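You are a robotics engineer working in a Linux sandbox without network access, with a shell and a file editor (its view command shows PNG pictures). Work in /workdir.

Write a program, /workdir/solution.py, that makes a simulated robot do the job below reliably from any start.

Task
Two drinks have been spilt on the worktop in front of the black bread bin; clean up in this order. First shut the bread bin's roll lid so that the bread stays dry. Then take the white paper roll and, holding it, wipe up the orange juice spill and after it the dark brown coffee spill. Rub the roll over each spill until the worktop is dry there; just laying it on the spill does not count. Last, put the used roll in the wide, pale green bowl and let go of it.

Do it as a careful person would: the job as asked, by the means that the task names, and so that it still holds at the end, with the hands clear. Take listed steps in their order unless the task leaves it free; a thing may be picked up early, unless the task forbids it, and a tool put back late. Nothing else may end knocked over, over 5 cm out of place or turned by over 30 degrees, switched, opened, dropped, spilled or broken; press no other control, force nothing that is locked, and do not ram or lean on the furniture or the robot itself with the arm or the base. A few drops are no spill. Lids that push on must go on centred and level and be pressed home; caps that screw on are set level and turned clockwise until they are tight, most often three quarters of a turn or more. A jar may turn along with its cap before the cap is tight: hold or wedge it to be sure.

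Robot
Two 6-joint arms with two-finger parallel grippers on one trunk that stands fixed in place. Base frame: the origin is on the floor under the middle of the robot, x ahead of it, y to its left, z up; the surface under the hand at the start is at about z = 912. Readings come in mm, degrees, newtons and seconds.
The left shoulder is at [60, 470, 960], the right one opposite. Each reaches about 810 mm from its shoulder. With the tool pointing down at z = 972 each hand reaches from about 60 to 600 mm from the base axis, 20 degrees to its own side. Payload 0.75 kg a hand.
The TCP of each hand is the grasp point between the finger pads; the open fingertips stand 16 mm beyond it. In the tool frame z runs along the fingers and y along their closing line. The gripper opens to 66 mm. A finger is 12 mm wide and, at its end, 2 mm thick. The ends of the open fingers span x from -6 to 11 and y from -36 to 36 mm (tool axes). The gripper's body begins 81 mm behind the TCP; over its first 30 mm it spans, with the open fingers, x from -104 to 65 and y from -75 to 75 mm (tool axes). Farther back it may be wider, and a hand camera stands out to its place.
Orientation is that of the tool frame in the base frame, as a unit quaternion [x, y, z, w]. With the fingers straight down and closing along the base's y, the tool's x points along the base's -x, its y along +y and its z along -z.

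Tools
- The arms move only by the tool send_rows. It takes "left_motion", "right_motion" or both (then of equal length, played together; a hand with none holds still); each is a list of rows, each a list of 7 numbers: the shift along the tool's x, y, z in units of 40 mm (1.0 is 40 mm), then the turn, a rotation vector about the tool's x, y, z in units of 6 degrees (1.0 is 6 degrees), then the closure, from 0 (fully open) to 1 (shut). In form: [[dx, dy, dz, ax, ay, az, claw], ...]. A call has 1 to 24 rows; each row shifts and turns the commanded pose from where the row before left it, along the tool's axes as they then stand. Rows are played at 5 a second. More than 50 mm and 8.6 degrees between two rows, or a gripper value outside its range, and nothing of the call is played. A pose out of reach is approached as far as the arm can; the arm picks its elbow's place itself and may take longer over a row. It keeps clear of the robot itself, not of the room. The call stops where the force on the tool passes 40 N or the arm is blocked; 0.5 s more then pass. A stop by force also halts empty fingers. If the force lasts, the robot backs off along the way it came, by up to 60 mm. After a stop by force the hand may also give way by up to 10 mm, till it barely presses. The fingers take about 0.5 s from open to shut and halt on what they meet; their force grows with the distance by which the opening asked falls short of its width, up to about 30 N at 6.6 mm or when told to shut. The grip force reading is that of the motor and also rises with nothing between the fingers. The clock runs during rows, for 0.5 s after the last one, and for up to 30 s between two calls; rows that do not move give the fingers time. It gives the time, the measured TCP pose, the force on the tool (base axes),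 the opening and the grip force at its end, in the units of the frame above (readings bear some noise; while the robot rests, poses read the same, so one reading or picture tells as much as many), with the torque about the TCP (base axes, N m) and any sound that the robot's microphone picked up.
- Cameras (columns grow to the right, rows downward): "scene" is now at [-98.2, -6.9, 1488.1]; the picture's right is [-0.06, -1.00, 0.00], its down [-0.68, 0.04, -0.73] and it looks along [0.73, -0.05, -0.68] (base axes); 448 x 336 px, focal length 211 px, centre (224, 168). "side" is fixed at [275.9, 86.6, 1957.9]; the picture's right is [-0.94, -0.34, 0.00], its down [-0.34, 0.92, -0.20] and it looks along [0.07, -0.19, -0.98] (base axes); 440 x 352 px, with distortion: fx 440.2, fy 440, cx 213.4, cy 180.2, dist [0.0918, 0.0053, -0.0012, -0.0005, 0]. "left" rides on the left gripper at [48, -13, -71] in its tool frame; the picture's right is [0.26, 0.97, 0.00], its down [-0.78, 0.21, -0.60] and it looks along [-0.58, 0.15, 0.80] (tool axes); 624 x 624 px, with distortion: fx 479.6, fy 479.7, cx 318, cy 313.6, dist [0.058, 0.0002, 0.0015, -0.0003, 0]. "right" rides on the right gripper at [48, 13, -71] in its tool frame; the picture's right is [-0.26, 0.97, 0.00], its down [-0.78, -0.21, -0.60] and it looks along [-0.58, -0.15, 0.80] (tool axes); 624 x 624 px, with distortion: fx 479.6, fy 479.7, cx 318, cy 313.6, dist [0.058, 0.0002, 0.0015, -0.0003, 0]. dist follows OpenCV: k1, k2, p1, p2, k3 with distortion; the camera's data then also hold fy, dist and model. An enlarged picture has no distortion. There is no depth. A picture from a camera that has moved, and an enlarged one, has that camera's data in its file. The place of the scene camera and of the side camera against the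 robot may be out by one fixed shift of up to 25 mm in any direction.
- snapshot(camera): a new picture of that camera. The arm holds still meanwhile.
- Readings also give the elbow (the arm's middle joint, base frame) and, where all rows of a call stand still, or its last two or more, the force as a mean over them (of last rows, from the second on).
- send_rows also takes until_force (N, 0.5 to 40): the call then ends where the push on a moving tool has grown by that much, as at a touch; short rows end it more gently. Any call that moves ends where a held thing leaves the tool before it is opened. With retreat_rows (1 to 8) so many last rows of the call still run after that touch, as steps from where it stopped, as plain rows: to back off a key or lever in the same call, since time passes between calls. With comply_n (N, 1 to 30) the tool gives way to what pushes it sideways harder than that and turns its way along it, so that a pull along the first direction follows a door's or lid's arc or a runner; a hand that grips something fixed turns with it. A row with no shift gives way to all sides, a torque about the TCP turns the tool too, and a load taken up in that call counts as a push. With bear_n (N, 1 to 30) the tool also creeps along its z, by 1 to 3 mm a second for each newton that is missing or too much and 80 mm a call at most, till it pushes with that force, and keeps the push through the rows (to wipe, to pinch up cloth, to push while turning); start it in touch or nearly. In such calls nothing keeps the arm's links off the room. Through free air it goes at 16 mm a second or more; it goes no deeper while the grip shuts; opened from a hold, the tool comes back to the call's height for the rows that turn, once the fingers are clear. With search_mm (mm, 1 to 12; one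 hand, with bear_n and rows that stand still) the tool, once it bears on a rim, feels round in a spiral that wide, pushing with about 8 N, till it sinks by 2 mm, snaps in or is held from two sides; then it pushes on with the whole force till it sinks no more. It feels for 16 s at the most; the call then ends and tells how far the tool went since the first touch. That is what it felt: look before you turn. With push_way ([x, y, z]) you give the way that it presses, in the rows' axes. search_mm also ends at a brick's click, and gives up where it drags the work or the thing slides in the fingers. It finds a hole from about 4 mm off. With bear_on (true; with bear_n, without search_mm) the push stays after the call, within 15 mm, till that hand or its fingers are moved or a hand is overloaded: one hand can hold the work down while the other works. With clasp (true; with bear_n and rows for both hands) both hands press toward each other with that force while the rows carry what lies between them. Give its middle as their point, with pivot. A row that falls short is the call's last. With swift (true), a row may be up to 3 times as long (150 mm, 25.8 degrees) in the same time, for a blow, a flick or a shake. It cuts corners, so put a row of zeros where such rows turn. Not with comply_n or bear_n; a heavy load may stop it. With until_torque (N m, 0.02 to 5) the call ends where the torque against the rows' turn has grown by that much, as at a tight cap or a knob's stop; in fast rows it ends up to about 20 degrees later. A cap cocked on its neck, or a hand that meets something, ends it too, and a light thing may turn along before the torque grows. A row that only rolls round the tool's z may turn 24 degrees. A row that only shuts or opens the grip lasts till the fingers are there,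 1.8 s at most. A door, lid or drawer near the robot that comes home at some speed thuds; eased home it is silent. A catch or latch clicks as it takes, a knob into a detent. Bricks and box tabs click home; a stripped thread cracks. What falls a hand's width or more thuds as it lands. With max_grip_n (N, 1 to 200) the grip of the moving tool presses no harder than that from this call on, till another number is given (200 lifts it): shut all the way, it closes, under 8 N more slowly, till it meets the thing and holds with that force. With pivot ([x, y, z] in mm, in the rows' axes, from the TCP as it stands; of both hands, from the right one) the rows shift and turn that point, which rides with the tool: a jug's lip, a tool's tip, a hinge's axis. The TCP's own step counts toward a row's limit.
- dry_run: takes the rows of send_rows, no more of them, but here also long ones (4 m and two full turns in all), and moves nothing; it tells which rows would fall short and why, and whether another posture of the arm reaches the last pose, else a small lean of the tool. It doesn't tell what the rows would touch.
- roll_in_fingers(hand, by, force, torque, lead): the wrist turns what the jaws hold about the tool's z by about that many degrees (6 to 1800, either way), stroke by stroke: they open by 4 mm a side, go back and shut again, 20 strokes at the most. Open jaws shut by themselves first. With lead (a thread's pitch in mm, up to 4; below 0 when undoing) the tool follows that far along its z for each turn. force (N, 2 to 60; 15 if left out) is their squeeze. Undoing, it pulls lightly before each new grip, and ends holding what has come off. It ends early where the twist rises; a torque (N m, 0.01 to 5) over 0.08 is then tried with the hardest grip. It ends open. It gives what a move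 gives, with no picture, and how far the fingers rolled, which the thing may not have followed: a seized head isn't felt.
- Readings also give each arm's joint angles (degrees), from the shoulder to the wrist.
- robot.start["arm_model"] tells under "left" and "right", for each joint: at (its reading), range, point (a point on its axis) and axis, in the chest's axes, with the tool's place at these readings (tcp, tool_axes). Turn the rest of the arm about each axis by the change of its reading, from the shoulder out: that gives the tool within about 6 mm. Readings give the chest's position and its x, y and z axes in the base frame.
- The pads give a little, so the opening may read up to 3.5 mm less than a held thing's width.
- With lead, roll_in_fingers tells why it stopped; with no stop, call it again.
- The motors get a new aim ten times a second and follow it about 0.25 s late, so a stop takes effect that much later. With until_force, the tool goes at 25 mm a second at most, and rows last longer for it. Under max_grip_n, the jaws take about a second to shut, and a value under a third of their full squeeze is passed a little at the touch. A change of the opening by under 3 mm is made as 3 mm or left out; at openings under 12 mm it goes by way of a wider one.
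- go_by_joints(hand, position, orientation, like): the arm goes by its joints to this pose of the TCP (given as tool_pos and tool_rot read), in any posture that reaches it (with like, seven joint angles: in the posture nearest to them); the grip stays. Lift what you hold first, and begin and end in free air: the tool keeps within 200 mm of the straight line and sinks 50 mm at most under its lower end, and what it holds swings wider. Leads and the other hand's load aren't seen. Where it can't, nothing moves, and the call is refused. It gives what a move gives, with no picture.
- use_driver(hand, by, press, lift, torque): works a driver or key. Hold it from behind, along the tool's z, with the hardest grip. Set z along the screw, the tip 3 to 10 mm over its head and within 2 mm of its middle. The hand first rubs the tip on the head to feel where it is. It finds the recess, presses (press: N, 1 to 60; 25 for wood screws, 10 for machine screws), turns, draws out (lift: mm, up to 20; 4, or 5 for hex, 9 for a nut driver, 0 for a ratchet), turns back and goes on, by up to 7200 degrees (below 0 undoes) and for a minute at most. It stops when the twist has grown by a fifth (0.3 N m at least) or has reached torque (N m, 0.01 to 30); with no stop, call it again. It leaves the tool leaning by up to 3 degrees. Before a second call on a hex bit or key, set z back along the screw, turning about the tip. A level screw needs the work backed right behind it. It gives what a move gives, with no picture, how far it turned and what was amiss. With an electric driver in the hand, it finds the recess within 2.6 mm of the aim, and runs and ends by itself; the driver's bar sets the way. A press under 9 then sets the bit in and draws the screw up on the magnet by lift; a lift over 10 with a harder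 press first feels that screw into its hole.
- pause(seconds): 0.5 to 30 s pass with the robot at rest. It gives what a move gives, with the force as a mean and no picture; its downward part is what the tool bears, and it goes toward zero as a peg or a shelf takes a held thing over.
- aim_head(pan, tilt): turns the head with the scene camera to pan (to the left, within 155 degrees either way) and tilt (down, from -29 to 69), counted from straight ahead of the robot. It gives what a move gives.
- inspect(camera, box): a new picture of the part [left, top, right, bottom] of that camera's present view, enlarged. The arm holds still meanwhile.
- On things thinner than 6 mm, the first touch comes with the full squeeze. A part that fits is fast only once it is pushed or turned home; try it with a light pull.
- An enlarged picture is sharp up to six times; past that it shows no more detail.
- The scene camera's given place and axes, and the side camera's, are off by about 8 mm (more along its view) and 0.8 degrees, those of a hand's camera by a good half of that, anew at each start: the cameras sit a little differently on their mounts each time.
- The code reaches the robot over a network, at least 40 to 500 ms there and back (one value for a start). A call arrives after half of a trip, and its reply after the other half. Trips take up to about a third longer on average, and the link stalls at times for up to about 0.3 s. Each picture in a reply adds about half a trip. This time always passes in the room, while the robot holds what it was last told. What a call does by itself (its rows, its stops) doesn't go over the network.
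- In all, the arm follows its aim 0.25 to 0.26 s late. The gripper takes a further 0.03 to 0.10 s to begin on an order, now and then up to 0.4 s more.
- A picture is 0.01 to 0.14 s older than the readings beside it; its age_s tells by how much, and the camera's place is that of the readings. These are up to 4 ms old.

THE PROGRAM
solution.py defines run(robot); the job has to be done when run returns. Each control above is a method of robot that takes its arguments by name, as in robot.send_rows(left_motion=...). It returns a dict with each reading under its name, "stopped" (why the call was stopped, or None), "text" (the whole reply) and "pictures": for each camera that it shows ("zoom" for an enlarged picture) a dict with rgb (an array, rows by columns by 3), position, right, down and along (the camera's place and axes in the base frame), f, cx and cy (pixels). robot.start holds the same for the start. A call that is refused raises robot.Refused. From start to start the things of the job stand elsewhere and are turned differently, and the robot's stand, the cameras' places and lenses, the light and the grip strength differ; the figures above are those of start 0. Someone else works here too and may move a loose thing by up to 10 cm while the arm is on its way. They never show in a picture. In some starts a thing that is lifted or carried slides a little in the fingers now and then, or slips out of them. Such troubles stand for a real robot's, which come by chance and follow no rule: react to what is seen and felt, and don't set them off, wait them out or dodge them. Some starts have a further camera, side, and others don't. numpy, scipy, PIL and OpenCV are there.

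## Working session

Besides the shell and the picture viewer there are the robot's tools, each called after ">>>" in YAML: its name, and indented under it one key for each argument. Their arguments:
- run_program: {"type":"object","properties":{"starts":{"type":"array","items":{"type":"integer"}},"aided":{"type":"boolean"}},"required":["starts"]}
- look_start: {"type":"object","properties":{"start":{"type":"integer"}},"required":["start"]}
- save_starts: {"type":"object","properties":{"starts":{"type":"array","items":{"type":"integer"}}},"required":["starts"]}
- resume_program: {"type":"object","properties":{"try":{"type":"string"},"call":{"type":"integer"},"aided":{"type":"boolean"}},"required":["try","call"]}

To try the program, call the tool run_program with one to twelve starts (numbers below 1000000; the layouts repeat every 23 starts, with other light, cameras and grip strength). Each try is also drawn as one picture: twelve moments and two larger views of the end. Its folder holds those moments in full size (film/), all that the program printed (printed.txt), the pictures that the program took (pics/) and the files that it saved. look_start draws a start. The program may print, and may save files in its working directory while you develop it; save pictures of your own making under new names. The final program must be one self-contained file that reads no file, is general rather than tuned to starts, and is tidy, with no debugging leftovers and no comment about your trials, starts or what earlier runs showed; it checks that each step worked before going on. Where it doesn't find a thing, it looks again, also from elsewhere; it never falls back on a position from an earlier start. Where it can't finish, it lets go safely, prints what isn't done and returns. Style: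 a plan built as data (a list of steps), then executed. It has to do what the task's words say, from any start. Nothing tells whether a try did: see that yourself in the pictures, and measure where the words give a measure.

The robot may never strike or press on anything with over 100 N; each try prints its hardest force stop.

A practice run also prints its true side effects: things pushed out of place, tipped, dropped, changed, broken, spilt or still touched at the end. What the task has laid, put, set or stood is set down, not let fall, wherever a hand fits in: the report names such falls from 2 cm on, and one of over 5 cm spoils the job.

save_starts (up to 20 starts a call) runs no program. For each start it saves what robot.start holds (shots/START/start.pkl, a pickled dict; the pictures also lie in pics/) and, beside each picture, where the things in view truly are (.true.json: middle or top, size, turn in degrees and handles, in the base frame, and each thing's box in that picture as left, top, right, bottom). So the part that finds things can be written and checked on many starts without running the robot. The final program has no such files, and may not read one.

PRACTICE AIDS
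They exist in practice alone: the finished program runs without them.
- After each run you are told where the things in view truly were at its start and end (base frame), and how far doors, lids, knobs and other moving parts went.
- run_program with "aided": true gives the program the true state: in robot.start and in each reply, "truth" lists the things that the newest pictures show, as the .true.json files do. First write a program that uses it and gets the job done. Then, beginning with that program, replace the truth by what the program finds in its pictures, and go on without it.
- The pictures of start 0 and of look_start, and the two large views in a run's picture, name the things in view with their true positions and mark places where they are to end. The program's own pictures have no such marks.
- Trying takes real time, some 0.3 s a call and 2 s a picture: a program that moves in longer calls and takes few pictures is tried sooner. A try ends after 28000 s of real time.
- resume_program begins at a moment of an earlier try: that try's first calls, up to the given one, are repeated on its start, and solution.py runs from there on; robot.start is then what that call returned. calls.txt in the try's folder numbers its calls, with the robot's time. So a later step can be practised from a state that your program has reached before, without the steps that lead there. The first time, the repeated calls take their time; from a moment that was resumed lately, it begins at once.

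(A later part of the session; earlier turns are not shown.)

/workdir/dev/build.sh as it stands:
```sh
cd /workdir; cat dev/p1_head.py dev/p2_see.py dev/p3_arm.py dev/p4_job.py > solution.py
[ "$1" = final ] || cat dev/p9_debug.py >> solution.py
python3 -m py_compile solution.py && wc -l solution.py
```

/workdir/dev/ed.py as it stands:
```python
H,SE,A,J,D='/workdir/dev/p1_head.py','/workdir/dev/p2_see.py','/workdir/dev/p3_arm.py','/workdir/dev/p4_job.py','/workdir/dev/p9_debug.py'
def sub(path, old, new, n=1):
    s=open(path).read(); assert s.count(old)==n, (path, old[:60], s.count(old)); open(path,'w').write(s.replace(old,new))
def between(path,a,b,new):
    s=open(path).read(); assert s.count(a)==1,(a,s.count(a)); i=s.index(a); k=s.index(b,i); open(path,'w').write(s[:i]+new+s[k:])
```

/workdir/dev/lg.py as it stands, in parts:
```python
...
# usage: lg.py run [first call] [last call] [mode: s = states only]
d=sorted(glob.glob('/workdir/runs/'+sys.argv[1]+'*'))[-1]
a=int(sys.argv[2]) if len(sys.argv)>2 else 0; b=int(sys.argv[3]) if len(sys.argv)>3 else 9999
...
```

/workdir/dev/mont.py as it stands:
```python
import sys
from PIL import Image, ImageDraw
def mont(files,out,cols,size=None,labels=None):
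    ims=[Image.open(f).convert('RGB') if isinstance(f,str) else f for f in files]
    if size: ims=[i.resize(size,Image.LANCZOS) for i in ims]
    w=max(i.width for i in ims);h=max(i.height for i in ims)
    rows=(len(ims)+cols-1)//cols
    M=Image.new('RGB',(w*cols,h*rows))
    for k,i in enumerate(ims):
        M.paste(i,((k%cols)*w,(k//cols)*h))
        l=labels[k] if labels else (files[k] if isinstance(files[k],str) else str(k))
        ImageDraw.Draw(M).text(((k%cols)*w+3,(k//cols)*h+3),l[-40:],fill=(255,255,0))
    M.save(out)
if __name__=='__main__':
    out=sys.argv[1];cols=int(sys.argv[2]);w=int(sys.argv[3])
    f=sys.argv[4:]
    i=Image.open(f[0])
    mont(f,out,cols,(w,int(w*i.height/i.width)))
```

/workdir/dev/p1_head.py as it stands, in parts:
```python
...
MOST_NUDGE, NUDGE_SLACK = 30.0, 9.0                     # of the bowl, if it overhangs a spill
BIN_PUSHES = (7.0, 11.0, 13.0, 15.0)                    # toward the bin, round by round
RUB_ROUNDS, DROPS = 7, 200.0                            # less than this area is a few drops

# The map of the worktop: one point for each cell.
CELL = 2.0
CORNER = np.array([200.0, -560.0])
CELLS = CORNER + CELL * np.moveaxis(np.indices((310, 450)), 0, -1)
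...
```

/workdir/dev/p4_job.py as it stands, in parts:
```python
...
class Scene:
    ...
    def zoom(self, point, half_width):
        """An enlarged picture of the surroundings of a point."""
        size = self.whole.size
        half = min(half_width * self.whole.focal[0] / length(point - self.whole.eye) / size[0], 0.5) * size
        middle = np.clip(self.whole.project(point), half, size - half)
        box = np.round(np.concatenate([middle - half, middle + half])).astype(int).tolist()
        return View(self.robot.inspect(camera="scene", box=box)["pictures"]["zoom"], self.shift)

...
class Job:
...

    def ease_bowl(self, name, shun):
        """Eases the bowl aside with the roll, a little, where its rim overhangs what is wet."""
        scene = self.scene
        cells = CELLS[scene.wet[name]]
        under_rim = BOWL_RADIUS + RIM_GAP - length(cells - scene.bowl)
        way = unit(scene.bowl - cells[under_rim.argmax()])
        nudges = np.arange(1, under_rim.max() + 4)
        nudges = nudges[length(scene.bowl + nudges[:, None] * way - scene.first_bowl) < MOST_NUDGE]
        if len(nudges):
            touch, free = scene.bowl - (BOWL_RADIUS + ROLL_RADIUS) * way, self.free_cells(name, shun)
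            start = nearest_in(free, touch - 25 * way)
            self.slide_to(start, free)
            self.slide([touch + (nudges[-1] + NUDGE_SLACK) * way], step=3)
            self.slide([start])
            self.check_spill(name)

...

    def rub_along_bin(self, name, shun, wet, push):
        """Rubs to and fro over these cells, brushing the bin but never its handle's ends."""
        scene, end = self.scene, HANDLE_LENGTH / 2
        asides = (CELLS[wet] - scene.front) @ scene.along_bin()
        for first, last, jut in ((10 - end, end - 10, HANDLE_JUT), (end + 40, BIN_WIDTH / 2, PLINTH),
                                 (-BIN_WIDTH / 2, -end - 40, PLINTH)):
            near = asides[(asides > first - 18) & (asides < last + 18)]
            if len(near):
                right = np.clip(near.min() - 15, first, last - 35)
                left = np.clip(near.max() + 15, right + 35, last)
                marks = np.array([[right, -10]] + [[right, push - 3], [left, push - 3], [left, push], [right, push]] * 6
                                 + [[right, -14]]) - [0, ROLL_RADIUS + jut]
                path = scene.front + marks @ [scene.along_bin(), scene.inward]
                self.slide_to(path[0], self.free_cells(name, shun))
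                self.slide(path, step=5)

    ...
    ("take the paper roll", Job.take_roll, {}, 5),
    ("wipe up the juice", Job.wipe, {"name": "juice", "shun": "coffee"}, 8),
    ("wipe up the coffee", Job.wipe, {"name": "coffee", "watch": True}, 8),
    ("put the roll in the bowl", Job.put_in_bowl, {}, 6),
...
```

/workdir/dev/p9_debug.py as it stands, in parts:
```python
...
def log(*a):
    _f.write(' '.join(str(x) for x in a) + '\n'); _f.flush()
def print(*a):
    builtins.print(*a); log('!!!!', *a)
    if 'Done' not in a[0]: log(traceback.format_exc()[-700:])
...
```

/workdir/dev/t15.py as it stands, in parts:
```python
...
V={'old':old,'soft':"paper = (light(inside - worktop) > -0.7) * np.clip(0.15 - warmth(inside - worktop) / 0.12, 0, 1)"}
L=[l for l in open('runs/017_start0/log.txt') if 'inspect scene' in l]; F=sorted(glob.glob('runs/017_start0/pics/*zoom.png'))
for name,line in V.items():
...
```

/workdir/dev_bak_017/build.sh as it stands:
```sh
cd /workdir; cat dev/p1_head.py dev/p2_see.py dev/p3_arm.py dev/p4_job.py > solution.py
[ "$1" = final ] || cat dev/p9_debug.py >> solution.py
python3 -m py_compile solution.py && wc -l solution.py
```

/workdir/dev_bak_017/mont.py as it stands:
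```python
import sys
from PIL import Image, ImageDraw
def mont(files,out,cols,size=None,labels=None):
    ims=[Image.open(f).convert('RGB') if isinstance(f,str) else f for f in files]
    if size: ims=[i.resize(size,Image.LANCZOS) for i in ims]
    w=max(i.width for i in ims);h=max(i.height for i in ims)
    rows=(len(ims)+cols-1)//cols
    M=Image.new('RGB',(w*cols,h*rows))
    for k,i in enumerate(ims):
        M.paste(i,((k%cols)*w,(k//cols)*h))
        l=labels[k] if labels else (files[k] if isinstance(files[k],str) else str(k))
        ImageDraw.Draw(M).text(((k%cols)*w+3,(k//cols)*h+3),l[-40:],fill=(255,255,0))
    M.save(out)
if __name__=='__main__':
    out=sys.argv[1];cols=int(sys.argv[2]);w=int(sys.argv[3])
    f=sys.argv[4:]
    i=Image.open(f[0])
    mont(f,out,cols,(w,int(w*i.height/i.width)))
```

```bash
cd /workdir && cat > dev/ends.py <<'EOF'
# usage: ends.py runprefix  -> last zoom (and under-rim look) of each run
import sys,glob,os; sys.path.insert(0,'/workdir/dev')
from mont import mont; from PIL import Image
ims=[];lab=[]
for d in sorted(glob.glob('/workdir/runs/'+sys.argv[1]+'*')):
    z=sorted(glob.glob(d+'/pics/*zoom.png'),key=lambda f:int(os.path.basename(f).split('_')[0]))[-1]
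    r=sorted(glob.glob(d+'/pics/*right.png'),key=lambda f:int(os.path.basename(f).split('_')[0]))[-1]
    ims+= [Image.open(z).convert('RGB').resize((400,300)),Image.open(r).convert('RGB').crop((0,0,624,468)).resize((400,300))]; lab+=[d.split('/')[-1],'']
mont(ims,'/workdir/dev/m1.png',4,labels=lab)
EOF
cat > dev/sm.py <<'EOF'
# usage: sm.py runprefix -> one-paragraph summary of each run
import sys,glob,re
for d in sorted(glob.glob('/workdir/runs/'+sys.argv[1]+'*')):
    out=[];n=0;tilt=0;mt=0;gap=0
    for l in open(d+'/log.txt'):
        m=re.match(r' +(\d+) ',l)
        if m: n=int(m.group(1))
        t=re.search(r"\('toilet', \[([^\]]*)\], ([-\d.]+)",l)
        if t: tilt=float(t.group(2)); mt=max(mt,tilt)
        g=re.search(r'gap ([\d.]+)',l)
        if g: gap=g.group(1)
        w=re.search(r"'juice': (\d+), 'coffee': (\d+)",l)
        if l.startswith('> grasp'): out.append(f'[{n}]grasp '+l.split()[2][0]+l.split()[-1])
        if l.startswith('< grasp'): out.append(f'gap{gap} t{tilt:.0f}')
        if l.startswith('< fit_core'): out.append('c')
        if l.startswith('< check_spill'): out.append(f"{w.group(1) if int(w.group(1)) else 'c'+w.group(2)}/{tilt:.0f}")
        if l.startswith(('> rub ','> rub_along','> ease','> carry','> put_in','> shut','> let_go')) and '[0]' not in l: out.append({'rub':'R','rub_along_bin':'B','ease_bowl':'e'}.get(l.split()[1],f'[{n}]'+l.split()[1]))
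        if l.startswith('!!!!'): out.append(f'!!{n} '+re.sub(r'\(right hand.*','',l[5:].strip())[:90]+'!!')
    print(d.split('/')[-1],' '.join(out),'maxtilt',mt)
EOF
python3 dev/ends.py 022; python3 dev/sm.py 022
```

```text
022_start24 [13]shut_lid [27]grasp r36 c c c gap30.1 t0 [37]carry 15792/1 R 576/0 576/1 e 576/2 R c12080/0 c12080/1 c16088/1 R c348/0 e B c272/0 e B c200/0 e B c144/0 e B c60/1 e [140]put_in_bowl [159]let_go [169]shut_lid !!170 Done.!! maxtilt 4.0
022_start26 [13]shut_lid [28]grasp r36 c c c gap29.5 t0 [46]carry !!49 wipe up the juice: stopped: stopped in row 3 !! [51]carry !!55 wipe up the juice: stopped: stopped in row 11 !! [57]carry 15212/3 R !!69 wipe up the juice: stopped: stopped in row 10 !! 11028/3 R 420/1 420/1 e 420/2 R c12284/1 c12284/1 c15784/1 R c336/1 e B c232/2 e B c184/2 e B c144/2 e B c136/2 e [165]put_in_bowl [185]let_go [196]shut_lid !!197 Done.!! maxtilt 3.0
022_start41 [13]shut_lid [27]grasp r34 c c c gap29.4 t0 [42]carry 15692/1 R 1352/1 1352/2 e 1352/2 R c10868/1 c10868/1 c16100/1 R c396/1 e c400/1 R B c308/2 e B c224/1 e B c156/1 e B c104/3 e [154]put_in_bowl [172]let_go [182]shut_lid !!183 Done.!! maxtilt 3.0
```

View /workdir/dev/m1.png

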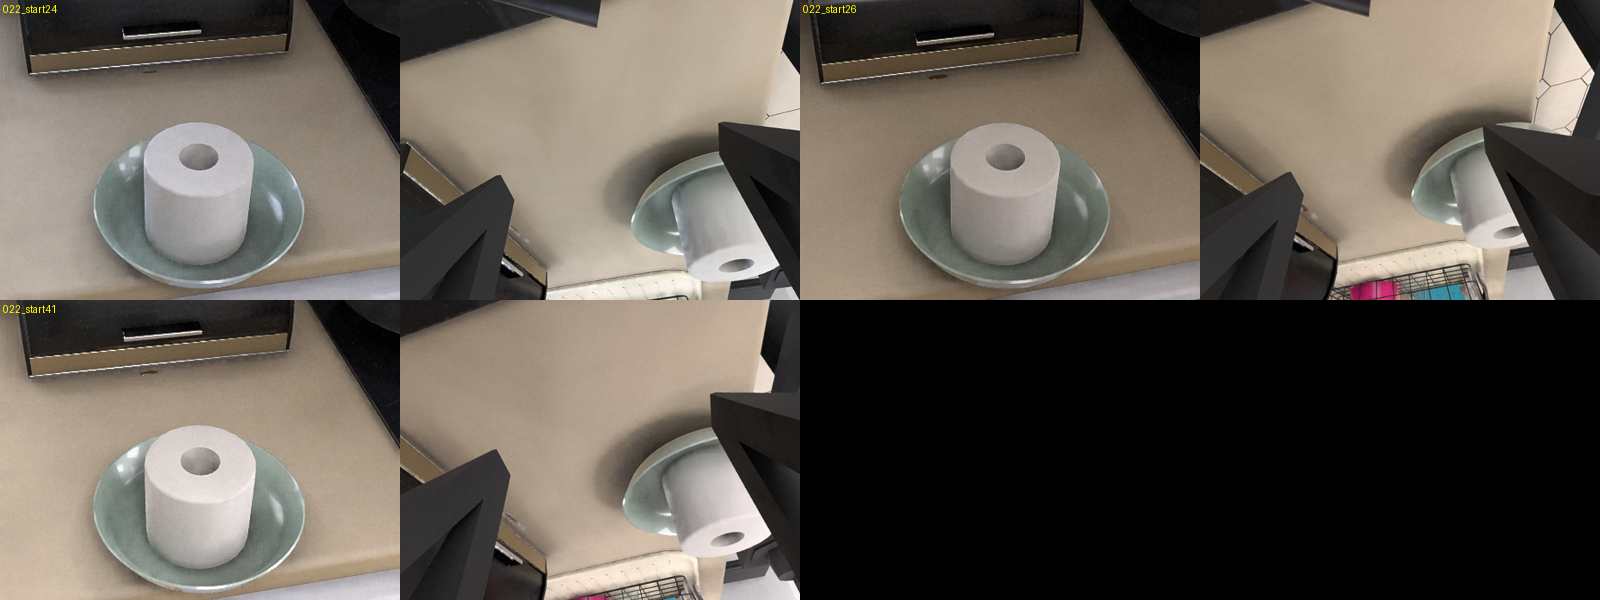

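```bash
cd /workdir && python3 dev/lg.py 022_start26 44 72 | cut -c1-88 | grep -v "set_down\|recover\|run_path\| l "; for s in 24 26 41; do grep "inspect" runs/022_start$s/log.txt | grep -o "'bread ', \[[^]]*\]" | uniq | tr '\n' ' '; echo; done;  grep -A8 "> rub_along_bin" runs/022_start24/log.txt | tail -9 | cut -c1-130
```

```text
 44 r 1 tcp [508 21 1015] aim [507 22 1023] F [7 7 7] gap 59.8 
 45 r 4 tcp [507 23 1014] aim [507 22 1023] F [6 6 7] gap 29.5 
 46 t[486 47 962]0,38 p[390 -170 935]0,0
< fit_roll [482 32] 0 
< grasp off [2 14] z 1014 bowl [384 -180] front [654 -185] 0 {j15404 c12284} 
< take_roll off [2 14] z 1014 bowl [384 -180] front [654 -185] 0 {j15404 c12284} 
> wipe 0 
> carry right [508 -302] 21 
 47 r 2 tcp [506 21 1023] aim [507 22 1038] F [-24 -26 -12] gap 28.8 
 48 r 1 tcp [506 21 1030] aim [507 22 1043] F [-24 -27 -12] gap 28.8 
 49 r 3 tcp [511 23 1018] aim [507 22 1058] F [-3 -5 -2] gap 28.4 ['stops so far: 1 the 
!!!! wipe up the juice: stopped: stopped in row 3 (right hand): the force on the tool pa
> wipe 1 
> carry right [508 -302] 21 
 52 r 2 tcp [510 23 1033] aim [511 23 1029] F [-22 -25 -11] gap 28.4 ['stops so far: 1 t
 53 r 3 tcp [513 25 1023] aim [511 23 1044] F [26 30 7] gap 28.4 ['stops so far: 1 the h
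 54 r 3 tcp [512 24 1049] aim [511 23 1066] F [-8 -9 -11] gap 28.4 ['stops so far: 1 the
 55 r 11 tcp [585 -59 1049] aim [596 -90 1066] F [-26 -20 -12] gap 28.4 ['stops so far: 
!!!! wipe up the juice: stopped: stopped in row 11 (right hand): the force on the tool p
> wipe 2 
> carry right [508 -302] 21 
 58 r 3 tcp [587 -58 1051] aim [585 -59 1064] F [14 11 6] gap 28.4 ['stops so far: 2 the
 59 r 8 tcp [594 -155 1042] aim [592 -159 1064] F [23 14 5] gap 28.4 ['stops so far: 2 t
 60 r 7 tcp [586 -249 1047] aim [583 -253 1064] F [21 8 3] gap 28.4 ['stops so far: 2 th
 61 r 7 tcp [524 -315 1053] aim [522 -318 1064] F [17 6 2] gap 28.4 ['stops so far: 2 th
 62 r 6 tcp [518 -318 1030] aim [522 -318 1029] F [-12 -5 -5] gap 28.4 ['stops so far: 2
 63 r 11 B tcp [523 -316 1016] aim [522 -318 1029] F [4 1 11] gap 28.4 ['stops so far: 2
< carry off [2 14] z 1014 bowl [384 -180] front [654 -185] 0 {j15404 c12284} 
 64 r 1 B tcp [523 -316 1016] aim [524 -316 1016] F [-6 -3 3] gap 28.4 ['stops so far: 2
 65 t[517 -286 964]3,12 p[390 -170 935]0,0
< fit_roll [515 -306] 0 
< check_spill [9138] off [-0 17] z 1016 bowl [384 -179] front [654 -185] -0 {j15212 c122
> rub juice coffee [3803] 6 
 66 r 6 B tcp [565 -302 1015] aim [567 -303 1016] F [-18 -6 8] gap 29.2 ['stops so far: 
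 67 r 23 B tcp [506 -307 1015] aim [567 -303 1015] F [14 7 12] gap 28.8 ['stops so far: 
 68 r 23 B tcp [533 -338 1014] aim [567 -303 1015] F [-16 -5 10] gap 30.2 ['stops so far
 69 r 23 B tcp [570 -294 1016] aim [567 -303 1015] F [6 3 4] gap 29.2 ['stops so far: 3 
!!!! wipe up the juice: stopped: stopped in row 10 (right hand): the force on the tool p
> wipe 3 
 72 r 1 B tcp [568 -295 1018] aim [571 -293 1016] F [-17 -5 -5] gap 29.2 ['stops so far:
'bread ', [822.0, -175.0, 1076.0] 'bread ', [721.0, -175.0, 1037.0] 'bread ', [722.0, -174.0, 1037.0] 'bread ', [725.0, -172.0, 1037.0] 'bread ', [727.0, -171.0, 1037.0] 'bread ', [729.0, -170.0, 1037.0] 
'bread ', [822.0, -175.0, 1076.0] 'bread ', [720.0, -175.0, 1037.0] 'bread ', [721.0, -174.0, 1037.0] 'bread ', [723.0, -174.0, 1037.0] 'bread ', [725.0, -172.0, 1037.0] 
'bread ', [772.0, -175.0, 1076.0] 'bread ', [670.0, -175.0, 1037.0] 'bread ', [671.0, -174.0, 1037.0] 'bread ', [673.0, -172.0, 1037.0] 'bread ', [674.0, -171.0, 1037.0] 'bread ', [677.0, -170.0, 1037.0] 
> rub_along_bin coffee None [36] 15.0
   132 r 18 B t 390.3 tcp [608.6, -209.0, 1011.4] aim [ 604.8 -199.7 1014.3] F [-10.2, -9.0, 10.8] gap 30.4  
   133 r 24 B t 395.7 tcp [623.9, -185.8, 1011.5] aim [ 600.8 -199.5 1011.4] F [-21.3, -6.4, -1.3] gap 30.4  
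   134 r 23 B t 401.0 tcp [625.0, -166.3, 1011.3] aim [ 600.8 -199.5 1011.4] F [-27.3, -14.6, 5.8] gap 30.1  
   135 r 23 B t 406.2 tcp [625.6, -162.3, 1011.2] aim [ 600.8 -199.5 1011.4] F [14.6, 12.1, 19.6] gap 30.1  
   136 r 23 B t 411.4 tcp [624.1, -187.7, 1011.6] aim [ 600.8 -199.5 1011.4] F [18.3, 12.6, 15.0] gap 30.4  
   137 r 23 B t 416.6 tcp [605.0, -201.0, 1012.1] aim [ 600.8 -199.5 1011.4] F [20.4, 7.5, 12.6] gap 30.1  
< rub_along_bin None off [-1.7 -7.4] z 1014.3 bowl [ 378.6 -144.3] front [ 666.1 -166.3] -1.9 {'juice': 0, 'coffee': 144}
   138 r 23 B t 421.8 tcp [606.3, -336.0, 1014.4] aim [ 608.6 -332.9 1012.1] F [-17.2, -3.7, -2.9] gap 30.1  
```

```bash
cd /workdir && python3 - <<'EOF'
import sys; sys.path.insert(0,'/workdir/dev')
from ed import *
between(H,'BIN_PUSHES = ','\n\n# The map','''BIN_PUSHES = (9.0, 12.0, 14.0, 15.0, 15.0, 15.0, 15.0)  # of the aim beyond the bin, round by round
RUB_ROUNDS, DROPS = 10, 200.0                           # less than this area is a few drops''')
sub(J,'"coffee"}, 8)','"coffee"}, 12)'); sub(J,'True}, 8)','True}, 12)')
EOF
bash dev/build.sh
```

```text
1168 solution.py
```

>>> run_program:
  starts: [25,27,28,29,30,31]
  aided: true

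```text
start 25: the program ran to its end; ended at 702 s after 273 calls; force stops 0; side effects: none; picture: runs/023_start25/film.png
truly, at the start (base frame, mm): bread bin roll middle [822.0, -175.0, 1076.0], turned to 48.0 degrees (shut 0.0, open 68.0); toilet roll middle [366.0, 52.0, 962.0], turned 174.0 degrees; pasta bowl4 top [397.0, -162.0, 919.0], turned 83.0 degrees; checked tea towel middle [418.0, 390.0, 982.0], its own corners [[427.0, 264.0, 931.0], [443.0, 476.0, 920.0], [399.0, 515.0, 969.0], [411.0, 284.0, 941.0]], 25% lying open; pasta bowl middle [397.0, -162.0, 935.0], turned 83.0 degrees; food tub middle [535.0, 463.0, 978.0], turned 0.0 degrees; food tub middle [535.0, 465.0, 961.0], turned 0.0 degrees; glass middle [588.0, 303.0, 978.0], turned 0.0 degrees; dish rack middle [627.0, 395.0, 976.0], turned 0.0 degrees; washing machine power button middle [299.0, -289.0, 776.0], slid to -0.0 (shut 0.0, open 2.0); washing machine program dial middle [291.0, -66.0, 776.0], turned to -0.0 degrees (shut 0.0, open 315.0); washing machine start button middle [299.0, -344.0, 776.0], slid to -0.0 (shut 0.0, open 2.0); mixing bowl middle [700.0, 467.0, 983.0], turned 0.0 degrees
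truly, at the end (base frame, mm): bread bin roll middle [731.0, -172.0, 1042.0], turned to 3.0 degrees (shut 0.0, open 68.0); toilet roll middle [380.0, -162.0, 969.0], turned 145.0 degrees; pasta bowl4 top [385.0, -160.0, 919.0], turned 83.0 degrees; checked tea towel middle [418.0, 390.0, 982.0], its own corners [[427.0, 264.0, 931.0], [443.0, 476.0, 920.0], [399.0, 515.0, 969.0], [411.0, 284.0, 941.0]], 25% lying open; food tub middle [535.0, 463.0, 978.0], turned 0.0 degrees; food tub middle [535.0, 465.0, 961.0], turned 0.0 degrees; glass middle [588.0, 303.0, 978.0], turned 0.0 degrees; oven function knob middle [318.0, -550.0, 788.0], turned to 0.0 degrees (shut 0.0, open 270.0); pasta bowl middle [385.0, -160.0, 935.0], turned 83.0 degrees; dish rack middle [627.0, 395.0, 976.0], turned 0.0 degrees; mixing bowl middle [700.0, 467.0, 983.0], turned 0.0 degrees
truly, parts that move: bread bin roll turns from 0 (shut) to 68 (open) degrees: 48 at the start, -0 to 48.9 on the way, 3 at the end; washing machine power button slides from 0 (shut) to 2 (open) mm: -0 at the start, -0 to -0 on the way, -0 at the end; washing machine program dial turns from 0 (shut) to 315 (open) degrees: -0 at the start, -0 to -0 on the way, -0 at the end; washing machine start button slides from 0 (shut) to 2 (open) mm: -0 at the start, -0 to -0 on the way, -0 at the end; oven function knob turns from 0 (shut) to 270 (open) degrees: 0 at the start, 0 to 0 on the way, 0 at the end; oven temperature knob turns from 0 (shut) to 260 (open) degrees: 0 at the start, 0 to 0 on the way, 0 at the end; left wall socket switch turns from -7 (shut) to 7 (open) degrees: 7 at the start, 7 to 7 on the way, 7 at the end; right wall socket switch turns from -7 (shut) to 7 (open) degrees: 7 at the start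, 7 to 7 on the way, 7 at the end
Done.

start 27: the program ran to its end; ended at 563 s after 252 calls; force stops 8, the hardest at 40 N; side effects: none; picture: runs/023_start27/film.png
truly, at the start (base frame, mm): bread bin roll middle [772.0, -225.0, 1076.0], turned to 48.0 degrees (shut 0.0, open 68.0); toilet roll middle [394.0, -9.0, 962.0], turned 149.0 degrees; pasta bowl4 top [340.0, -220.0, 919.0], turned 0.0 degrees; checked tea towel middle [368.0, 340.0, 982.0], its own corners [[377.0, 214.0, 931.0], [393.0, 426.0, 920.0], [349.0, 465.0, 969.0], [361.0, 234.0, 941.0]], 25% lying open; pasta bowl middle [340.0, -220.0, 935.0], turned 0.0 degrees; food tub middle [485.0, 413.0, 978.0], turned 0.0 degrees; food tub middle [485.0, 415.0, 961.0], turned 0.0 degrees; glass middle [538.0, 253.0, 978.0], turned 0.0 degrees; dish rack middle [577.0, 345.0, 976.0], turned 0.0 degrees; dish brush middle [677.0, 595.0, 1030.0], turned 1.0 degrees; mixing bowl middle [650.0, 417.0, 983.0], turned 0.0 degrees; washing machine program dial middle [241.0, -116.0, 776.0], turned to -0.0 degrees (shut 0.0, open 315.0); washing machine power button middle [249.0, -339.0, 776.0], slid to -0.0 (shut 0.0, open 2.0); bottle brush middle [720.0, 553.0, 1032.0], turned 0.0 degrees; washing machine start button middle [249.0, -394.0, 776.0], slid to -0.0 (shut 0.0, open 2.0)
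truly, at the end (base frame, mm): bread bin roll middle [679.0, -180.0, 1037.0], turned to -0.0 degrees (shut 0.0, open 68.0); toilet roll middle [320.0, -214.0, 969.0], turned 108.0 degrees; pasta bowl4 top [323.0, -218.0, 919.0], turned 2.0 degrees; checked tea towel middle [368.0, 340.0, 982.0], its own corners [[377.0, 214.0, 931.0], [393.0, 426.0, 920.0], [349.0, 465.0, 969.0], [361.0, 234.0, 941.0]], 25% lying open; food tub middle [485.0, 413.0, 978.0], turned 0.0 degrees; food tub middle [485.0, 415.0, 961.0], turned 0.0 degrees; pasta bowl middle [323.0, -218.0, 935.0], turned 2.0 degrees; glass middle [538.0, 253.0, 978.0], turned 0.0 degrees; dish rack middle [577.0, 345.0, 976.0], turned 0.0 degrees; mixing bowl middle [650.0, 417.0, 983.0], turned 0.0 degrees; oven function knob middle [268.0, -600.0, 788.0], turned to 0.0 degrees (shut 0.0, open 270.0); large frying pan middle [592.0, -580.0, 954.0], turned 154.0 degrees
truly, parts that move: bread bin roll turns from 0 (shut) to 68 (open) degrees: 48 at the start, -0 to 48 on the way, -0 at the end; washing machine program dial turns from 0 (shut) to 315 (open) degrees: -0 at the start, -0 to -0 on the way, -0 at the end; washing machine power button slides from 0 (shut) to 2 (open) mm: -0 at the start, -0 to -0 on the way, -0 at the end; washing machine start button slides from 0 (shut) to 2 (open) mm: -0 at the start, -0 to -0 on the way, -0 at the end; oven function knob turns from 0 (shut) to 270 (open) degrees: 0 at the start, 0 to 0 on the way, 0 at the end; oven temperature knob turns from 0 (shut) to 260 (open) degrees: 0 at the start, 0 to 0 on the way, 0 at the end; left wall socket switch turns from -7 (shut) to 7 (open) degrees: 7 at the start, 7 to 7 on the way, 7 at the end; right wall socket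 switch turns from -7 (shut) to 7 (open) degrees: 7 at the start, 7 to 7 on the way, 7 at the end
take the paper roll: stopped: stopped in row 1 (right hand): the force on the tool passed its limit at 40 N (the readings are from after the stop); the commanded pose is now the measured one
wipe up the coffee: stopped: stopped in row 3 (right hand): the force on the tool passed its limit at 40 N (the readings are from after the stop); the commanded pose is now the measured one
wipe up the coffee: stopped: stopped in row 10 (right hand): the force on the tool passed its limit at 40 N (the readings are from after the stop); the commanded pose is now the measured one
wipe up the coffee: stopped: stopped in row 11 (right hand): the force on the tool passed its limit at 40 N (the readings are from after the stop); the commanded pose is now the measured one
wipe up the coffee: stopped: stopped in row 8 (right hand): the force on the tool passed its limit at 40 N (the readings are from after the stop); the commanded pose is now the measured one
wipe up the coffee: stopped: stopped in row 10 (right hand): the force on the tool passed its limit at 40 N (the readings are from after the stop); the commanded pose is now the measured one
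wipe up the coffee: stopped: stopped in row 10 (right hand): the force on the tool passed its limit at 40 N (the readings are from after the stop); the commanded pose is now the measured one
wipe up the coffee: stopped: stopped in row 13 (right hand): the force on the tool passed its limit at 40 N (the readings are from after the stop); the commanded pose is now the measured one
Done.

start 28: the program ran to its end; ended at 521 s after 210 calls; force stops 4, the hardest at 40 N; side effects: none; picture: runs/023_start28/film.png
truly, at the start (base frame, mm): bread bin roll middle [772.0, -175.0, 1076.0], turned to 48.0 degrees (shut 0.0, open 68.0); toilet roll middle [324.0, -1.0, 962.0], turned 87.0 degrees; pasta bowl4 top [340.0, -170.0, 919.0], turned 0.0 degrees; checked tea towel middle [368.0, 390.0, 982.0], its own corners [[377.0, 264.0, 931.0], [393.0, 476.0, 920.0], [349.0, 515.0, 969.0], [361.0, 284.0, 941.0]], 25% lying open; pasta bowl middle [340.0, -170.0, 935.0], turned 0.0 degrees; food tub middle [485.0, 463.0, 978.0], turned 0.0 degrees; food tub middle [485.0, 465.0, 961.0], turned 0.0 degrees; glass middle [538.0, 303.0, 978.0], turned 0.0 degrees; dish rack middle [577.0, 395.0, 976.0], turned 0.0 degrees; mixing bowl middle [650.0, 467.0, 983.0], turned 0.0 degrees; dish brush middle [677.0, 645.0, 1030.0], turned 1.0 degrees; washing machine program dial middle [241.0, -66.0, 776.0], turned to -0.0 degrees (shut 0.0, open 315.0); bowl middle [650.0, 322.0, 964.0], turned 0.0 degrees; washing machine start button middle [249.0, -344.0, 776.0], slid to -0.0 (shut 0.0, open 2.0)
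truly, at the end (base frame, mm): bread bin roll middle [678.0, -169.0, 1037.0], turned to -0.0 degrees (shut 0.0, open 68.0); toilet roll middle [326.0, -161.0, 969.0], turned 32.0 degrees; pasta bowl4 top [330.0, -159.0, 919.0], turned -1.0 degrees; checked tea towel middle [368.0, 390.0, 982.0], its own corners [[377.0, 264.0, 931.0], [393.0, 476.0, 920.0], [349.0, 515.0, 969.0], [361.0, 284.0, 941.0]], 25% lying open; food tub middle [485.0, 463.0, 978.0], turned 0.0 degrees; food tub middle [485.0, 465.0, 961.0], turned 0.0 degrees; glass middle [538.0, 303.0, 978.0], turned 0.0 degrees; dish rack middle [577.0, 395.0, 976.0], turned 0.0 degrees; mixing bowl middle [650.0, 467.0, 983.0], turned 0.0 degrees; pasta bowl middle [330.0, -159.0, 935.0], turned -1.0 degrees; oven function knob middle [268.0, -550.0, 788.0], turned to 0.0 degrees (shut 0.0, open 270.0); large frying pan middle [592.0, -530.0, 954.0], turned 154.0 degrees; dish brush middle [677.0, 645.0, 1030.0], turned 1.0 degrees; bowl middle [650.0, 322.0, 964.0], turned 0.0 degrees
truly, parts that move: bread bin roll turns from 0 (shut) to 68 (open) degrees: 48 at the start, -0 to 48.2 on the way, -0 at the end; washing machine program dial turns from 0 (shut) to 315 (open) degrees: -0 at the start, -0 to -0 on the way, -0 at the end; washing machine start button slides from 0 (shut) to 2 (open) mm: -0 at the start, -0 to -0 on the way, -0 at the end; oven function knob turns from 0 (shut) to 270 (open) degrees: 0 at the start, 0 to 0 on the way, 0 at the end; oven temperature knob turns from 0 (shut) to 260 (open) degrees: 0 at the start, 0 to 0 on the way, 0 at the end; washing machine power button slides from 0 (shut) to 2 (open) mm: -0 at the start, -0 to -0 on the way, -0 at the end; left wall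 socket switch turns from -7 (shut) to 7 (open) degrees: 7 at the start, 7 to 7 on the way, 7 at the end; right wall socket switch turns from -7 (shut) to 7 (open) degrees: 7 at the start, 7 to 7 on the way, 7 at the end
take the paper roll: the roll's core is not where it was
wipe up the coffee: stopped: stopped in row 9 (right hand): the force on the tool passed its limit at 40 N (the readings are from after the stop); the commanded pose is now the measured one
wipe up the coffee: stopped: stopped in row 7 (right hand): the force on the tool passed its limit at 40 N (the readings are from after the stop); the commanded pose is now the measured one
wipe up the coffee: stopped: stopped in row 7 (right hand): the force on the tool passed its limit at 40 N (the readings are from after the stop); the commanded pose is now the measured one
wipe up the coffee: stopped: stopped in row 6 (right hand): the force on the tool passed its limit at 40 N (the readings are from after the stop); the commanded pose is now the measured one
Done.

start 29: the program ran to its end; ended at 616 s after 209 calls; force stops 0; side effects: none; picture: runs/023_start29/film.png
truly, at the start (base frame, mm): bread bin roll middle [772.0, -175.0, 1076.0], turned to 48.0 degrees (shut 0.0, open 68.0); toilet roll middle [353.0, 33.0, 962.0], turned 31.0 degrees; pasta bowl4 top [340.0, -170.0, 919.0], turned 0.0 degrees; checked tea towel middle [368.0, 390.0, 982.0], its own corners [[377.0, 264.0, 931.0], [393.0, 476.0, 920.0], [349.0, 515.0, 969.0], [361.0, 284.0, 941.0]], 25% lying open; pasta bowl middle [340.0, -170.0, 935.0], turned 0.0 degrees; food tub middle [485.0, 463.0, 978.0], turned 0.0 degrees; food tub middle [485.0, 465.0, 961.0], turned 0.0 degrees; glass middle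 [538.0, 303.0, 978.0], turned 0.0 degrees; dish rack middle [577.0, 395.0, 976.0], turned 0.0 degrees; mixing bowl middle [650.0, 467.0, 983.0], turned 0.0 degrees; dish brush middle [677.0, 645.0, 1030.0], turned 1.0 degrees; bowl middle [650.0, 322.0, 964.0], turned 0.0 degrees
truly, at the end (base frame, mm): bread bin roll middle [678.0, -171.0, 1037.0], turned to -0.0 degrees (shut 0.0, open 68.0); toilet roll middle [327.0, -159.0, 969.0], turned 3.0 degrees; pasta bowl4 top [332.0, -159.0, 919.0], turned 1.0 degrees; checked tea towel middle [368.0, 390.0, 982.0], its own corners [[377.0, 264.0, 931.0], [393.0, 476.0, 920.0], [349.0, 515.0, 969.0], [361.0, 284.0, 941.0]], 25% lying open; food tub middle [485.0, 463.0, 978.0], turned 0.0 degrees; food tub middle [485.0, 465.0, 961.0], turned 0.0 degrees; glass middle [538.0, 303.0, 978.0], turned 0.0 degrees; dish rack middle [577.0, 395.0, 976.0], turned 0.0 degrees; mixing bowl middle [650.0, 467.0, 983.0], turned 0.0 degrees; pasta bowl middle [332.0, -159.0, 935.0], turned 1.0 degrees; oven function knob middle [268.0, -550.0, 788.0], turned to 0.0 degrees (shut 0.0, open 270.0); large frying pan middle [592.0, -530.0, 954.0], turned 154.0 degrees; dish brush middle [677.0, 645.0, 1030.0], turned 1.0 degrees; bowl middle [650.0, 322.0, 964.0], turned 0.0 degrees
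truly, parts that move: bread bin roll turns from 0 (shut) to 68 (open) degrees: 48 at the start, -0 to 48 on the way, -0 at the end; oven function knob turns from 0 (shut) to 270 (open) degrees: 0 at the start, 0 to 0 on the way, 0 at the end; washing machine start button slides from 0 (shut) to 2 (open) mm: -0 at the start, -0 to -0 on the way, -0 at the end; oven temperature knob turns from 0 (shut) to 260 (open) degrees: 0 at the start, 0 to 0 on the way, 0 at the end; washing machine power button slides from 0 (shut) to 2 (open) mm: -0 at the start, -0 to -0 on the way, -0 at the end; left wall socket switch turns from -7 (shut) to 7 (open) degrees: 7 at the start, 7 to 7 on the way, 7 at the end; washing machine program dial turns from 0 (shut) to 315 (open) degrees: -0 at the start, -0 to -0 on the way, -0 at the end; washing machine soap drawer slides from 0 (shut) to 200 (open) mm: 0 at the start, 0 to 0 on the way, 0 at the end
Done.

start 30: the program ran to its end; ended at 556 s after 202 calls; force stops 0; side effects: none; picture: runs/023_start30/film.png
truly, at the start (base frame, mm): bread bin roll middle [772.0, -225.0, 1076.0], turned to 48.0 degrees (shut 0.0, open 68.0); toilet roll middle [428.0, 3.0, 964.0], turned 87.0 degrees; pasta bowl4 top [340.0, -220.0, 919.0], turned 0.0 degrees; checked tea towel middle [368.0, 340.0, 982.0], its own corners [[377.0, 214.0, 931.0], [393.0, 426.0, 920.0], [349.0, 465.0, 969.0], [361.0, 234.0, 941.0]], 25% lying open; pasta bowl middle [340.0, -220.0, 935.0], turned 0.0 degrees; food tub middle [485.0, 413.0, 978.0], turned 0.0 degrees; food tub middle [485.0, 415.0, 961.0], turned 0.0 degrees; glass middle [538.0, 253.0, 978.0], turned 0.0 degrees; dish rack middle [577.0, 345.0, 976.0],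 turned 0.0 degrees; dish brush middle [677.0, 595.0, 1030.0], turned 1.0 degrees; mixing bowl middle [650.0, 417.0, 983.0], turned 0.0 degrees; washing machine power button middle [249.0, -339.0, 776.0], slid to -0.0 (shut 0.0, open 2.0); washing machine program dial middle [241.0, -116.0, 776.0], turned to -0.0 degrees (shut 0.0, open 315.0); bottle brush middle [720.0, 553.0, 1032.0], turned 0.0 degrees; washing machine start button middle [249.0, -394.0, 776.0], slid to -0.0 (shut 0.0, open 2.0)
truly, at the end (base frame, mm): bread bin roll middle [672.0, -224.0, 1037.0], turned to -0.0 degrees (shut 0.0, open 68.0); toilet roll middle [331.0, -210.0, 969.0], turned 74.0 degrees; pasta bowl4 top [335.0, -213.0, 919.0], turned 1.0 degrees; checked tea towel middle [368.0, 340.0, 982.0], its own corners [[377.0, 214.0, 931.0], [393.0, 426.0, 920.0], [349.0, 465.0, 969.0], [361.0, 234.0, 941.0]], 25% lying open; food tub middle [485.0, 413.0, 978.0], turned 0.0 degrees; food tub middle [485.0, 415.0, 961.0], turned 0.0 degrees; pasta bowl middle [335.0, -213.0, 935.0], turned 1.0 degrees; glass middle [538.0, 253.0, 978.0], turned 0.0 degrees; dish rack middle [577.0, 345.0, 976.0], turned 0.0 degrees; mixing bowl middle [650.0, 417.0, 983.0], turned 0.0 degrees; oven function knob middle [268.0, -600.0, 788.0], turned to 0.0 degrees (shut 0.0, open 270.0); large frying pan middle [592.0, -580.0, 954.0], turned 154.0 degrees
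truly, parts that move: bread bin roll turns from 0 (shut) to 68 (open) degrees: 48 at the start, -0 to 48 on the way, -0 at the end; washing machine power button slides from 0 (shut) to 2 (open) mm: -0 at the start, -0 to -0 on the way, -0 at the end; washing machine program dial turns from 0 (shut) to 315 (open) degrees: -0 at the start, -0 to -0 on the way, -0 at the end; washing machine start button slides from 0 (shut) to 2 (open) mm: -0 at the start, -0 to -0 on the way, -0 at the end; oven function knob turns from 0 (shut) to 270 (open) degrees: 0 at the start, 0 to 0 on the way, 0 at the end; oven temperature knob turns from 0 (shut) to 260 (open) degrees: 0 at the start, 0 to 0 on the way, 0 at the end; left wall socket switch turns from -7 (shut) to 7 (open) degrees: 7 at the start, 7 to 7 on the way, 7 at the end; right wall socket switch turns from -7 (shut) to 7 (open) degrees: 7 at the start, 7 to 7 on the way, 7 at the end
Done.

start 31: the program ran to its end; ended at 122 s after 82 calls; force stops 0; side effects: toilet roll4 was laid on the spill, not wiped over it; picture: runs/023_start31/film.png
truly, at the start (base frame, mm): bread bin roll middle [822.0, -175.0, 1076.0], turned to 48.0 degrees (shut 0.0, open 68.0); toilet roll middle [362.0, 62.0, 962.0], turned 86.0 degrees; pasta bowl4 top [390.0, -170.0, 919.0], turned 0.0 degrees; checked tea towel middle [418.0, 390.0, 982.0], its own corners [[427.0, 264.0, 931.0], [443.0, 476.0, 920.0], [399.0, 515.0, 969.0], [411.0, 284.0, 941.0]], 25% lying open; pasta bowl middle [390.0, -170.0, 935.0], turned 0.0 degrees; food tub middle [535.0, 463.0, 978.0], turned 0.0 degrees; food tub middle [535.0, 465.0, 961.0], turned 0.0 degrees; glass middle [588.0, 303.0, 978.0], turned 0.0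 degrees; washing machine power button middle [299.0, -289.0, 776.0], slid to -0.0 (shut 0.0, open 2.0); dish rack middle [627.0, 395.0, 976.0], turned 0.0 degrees; washing machine program dial middle [291.0, -66.0, 776.0], turned to -0.0 degrees (shut 0.0, open 315.0); washing machine start button middle [299.0, -344.0, 776.0], slid to -0.0 (shut 0.0, open 2.0); mixing bowl middle [700.0, 467.0, 983.0], turned 0.0 degrees
truly, at the end (base frame, mm): bread bin roll middle [822.0, -175.0, 1076.0], turned to 48.0 degrees (shut 0.0, open 68.0); toilet roll middle [362.0, 62.0, 962.0], turned 86.0 degrees; pasta bowl4 top [390.0, -170.0, 919.0], turned 0.0 degrees; checked tea towel middle [418.0, 390.0, 982.0], its own corners [[427.0, 264.0, 931.0], [443.0, 476.0, 920.0], [399.0, 515.0, 969.0], [411.0, 284.0, 941.0]], 25% lying open; food tub middle [535.0, 463.0, 978.0], turned 0.0 degrees; food tub middle [535.0, 465.0, 961.0], turned 0.0 degrees; glass middle [588.0, 303.0, 978.0], turned 0.0 degrees; pasta bowl middle [390.0, -170.0, 935.0], turned 0.0 degrees; oven function knob middle [318.0, -550.0, 788.0], turned to 0.0 degrees (shut 0.0, open 270.0); dish rack middle [627.0, 395.0, 976.0], turned 0.0 degrees; mixing bowl middle [700.0, 467.0, 983.0], turned 0.0 degrees
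truly, parts that move: bread bin roll turns from 0 (shut) to 68 (open) degrees: 48 at the start, 48 to 48 on the way, 48 at the end; washing machine power button slides from 0 (shut) to 2 (open) mm: -0 at the start, -0 to -0 on the way, -0 at the end; washing machine program dial turns from 0 (shut) to 315 (open) degrees: -0 at the start, -0 to -0 on the way, -0 at the end; washing machine start button slides from 0 (shut) to 2 (open) mm: -0 at the start, -0 to -0 on the way, -0 at the end; oven function knob turns from 0 (shut) to 270 (open) degrees: 0 at the start, 0 to 0 on the way, 0 at the end; oven temperature knob turns from 0 (shut) to 260 (open) degrees: 0 at the start, 0 to 0 on the way, 0 at the end; left wall socket switch turns from -7 (shut) to 7 (open) degrees: 7 at the start, 7 to 7 on the way, 7 at the end; washing machine soap drawer slides from 0 (shut) to 200 (open) mm: 0 at the start, 0 to 0 on the way, 0 at the end
shut the bread bin: the lid is still open
shut the bread bin: the lid is still open
shut the bread bin: the lid is still open
shut the bread bin: the lid is still open
Not done: shut the bread bin; take the paper roll; wipe up the juice; wipe up the coffee; put the roll in the bowl; make sure that the bin is still shut
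```

```bash
cd /workdir && python3 dev/ends.py 023; python3 dev/sm.py 023
```

```text
023_start25 [13]shut_lid [28]grasp r36 c c c gap30.1 t0 [38]carry 14928/4 R 252/0 252/0 e 252/1 R 100/0 100/1 e 100/1 R 68/0 68/1 e 68/1 R 40/0 40/1 e 40/1 R 16/0 16/1 e 16/1 R 16/1 16/1 e 16/1 R 16/0 16/1 e 16/1 R 16/1 16/1 e 16/1 R 16/0 16/1 e 16/1 R 16/0 16/1 16/1 R 16/1 e 16/1 R B 16/2 e B 16/2 [236]put_in_bowl [256]let_go [267]shut_lid !!268 Done.!! maxtilt 4.0
023_start27 [13]shut_lid [27]grasp r26 c c c !!35 take the paper roll: stopped: stopped in row 1 !! [43]grasp r26 c c c gap29.9 t1 [57]carry 14716/2 R 200/2 200/2 e 200/5 R 200/1 200/2 e 200/2 R 200/1 200/2 e 200/2 R 200/1 200/2 e 200/2 R c12776/1 c12776/1 c13032/1 R c280/1 e !!166 wipe up the coffee: stopped: stopped in row 3 !! c304/1 e c304/1 R B c36/4 e B !!190 wipe up the coffee: stopped: stopped in row 10 !! c36/2 e B !!195 wipe up the coffee: stopped: stopped in row 11 !! c36/1 e B !!200 wipe up the coffee: stopped: stopped in row 8 !! c36/1 e B !!205 wipe up the coffee: stopped: stopped in row 10 !! c36/1 e B !!210 wipe up the coffee: stopped: stopped in row 10 !! c36/1 e B !!215 wipe up the coffee: stopped: stopped in row 13 !! c36/1 e [218]put_in_bowl [236]let_go [246]shut_lid !!247 Done.!! maxtilt 5.0
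023_start28 [13]shut_lid [28]grasp r34 c !!32 take the paper roll: the roll's core is not where it was!! [40]grasp r34 c c c gap30.0 t1 [50]carry 15352/8 R 380/2 380/1 e 380/3 R 92/1 92/1 e 92/2 R c12704/1 c12704/1 c16316/1 R c292/0 e B c224/0 e B c156/0 e B c44/0 e B !!160 wipe up the coffee: stopped: stopped in row 9 !! c44/0 e B !!165 wipe up the coffee: stopped: stopped in row 7 !! c44/0 e B !!170 wipe up the coffee: stopped: stopped in row 7 !! c44/0 e B !!175 wipe up the coffee: stopped: stopped in row 6 !! c44/0 e [178]put_in_bowl [194]let_go [204]shut_lid !!205 Done.!! maxtilt 8.0
023_start29 [13]shut_lid [29]grasp r32 c c c gap30.2 t0 [43]carry 14984/1 R 256/1 256/2 e 256/2 R c12532/1 c12532/1 c16068/1 R c408/1 e B c248/0 e B c236/1 e B c232/1 e B c172/1 e B c172/2 e B c96/1 e B c60/1 e [175]put_in_bowl [193]let_go [203]shut_lid !!204 Done.!! maxtilt 2.0
023_start30 [13]shut_lid [27]grasp r26 c c c gap30.2 t2 [41]carry 14988/2 R 308/0 308/2 e 308/2 R c12480/5 c12480/2 c16152/1 R c328/1 e B c220/1 e B c220/1 e B c164/1 e B c184/1 e B c124/5 e B c124/5 e B c124/2 e [168]put_in_bowl [186]let_go [196]shut_lid !!197 Done.!! maxtilt 5.0
023_start31 [13]shut_lid !!25 shut the bread bin: the lid is still open!! [29]shut_lid !!41 shut the bread bin: the lid is still open!! [45]shut_lid !!57 shut the bread bin: the lid is still open!! [61]shut_lid !!73 shut the bread bin: the lid is still open!! !!77 Not done: shut the bread bin; take the paper roll; wipe up the juice; wipe up the coffee; !! maxtilt 0
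```

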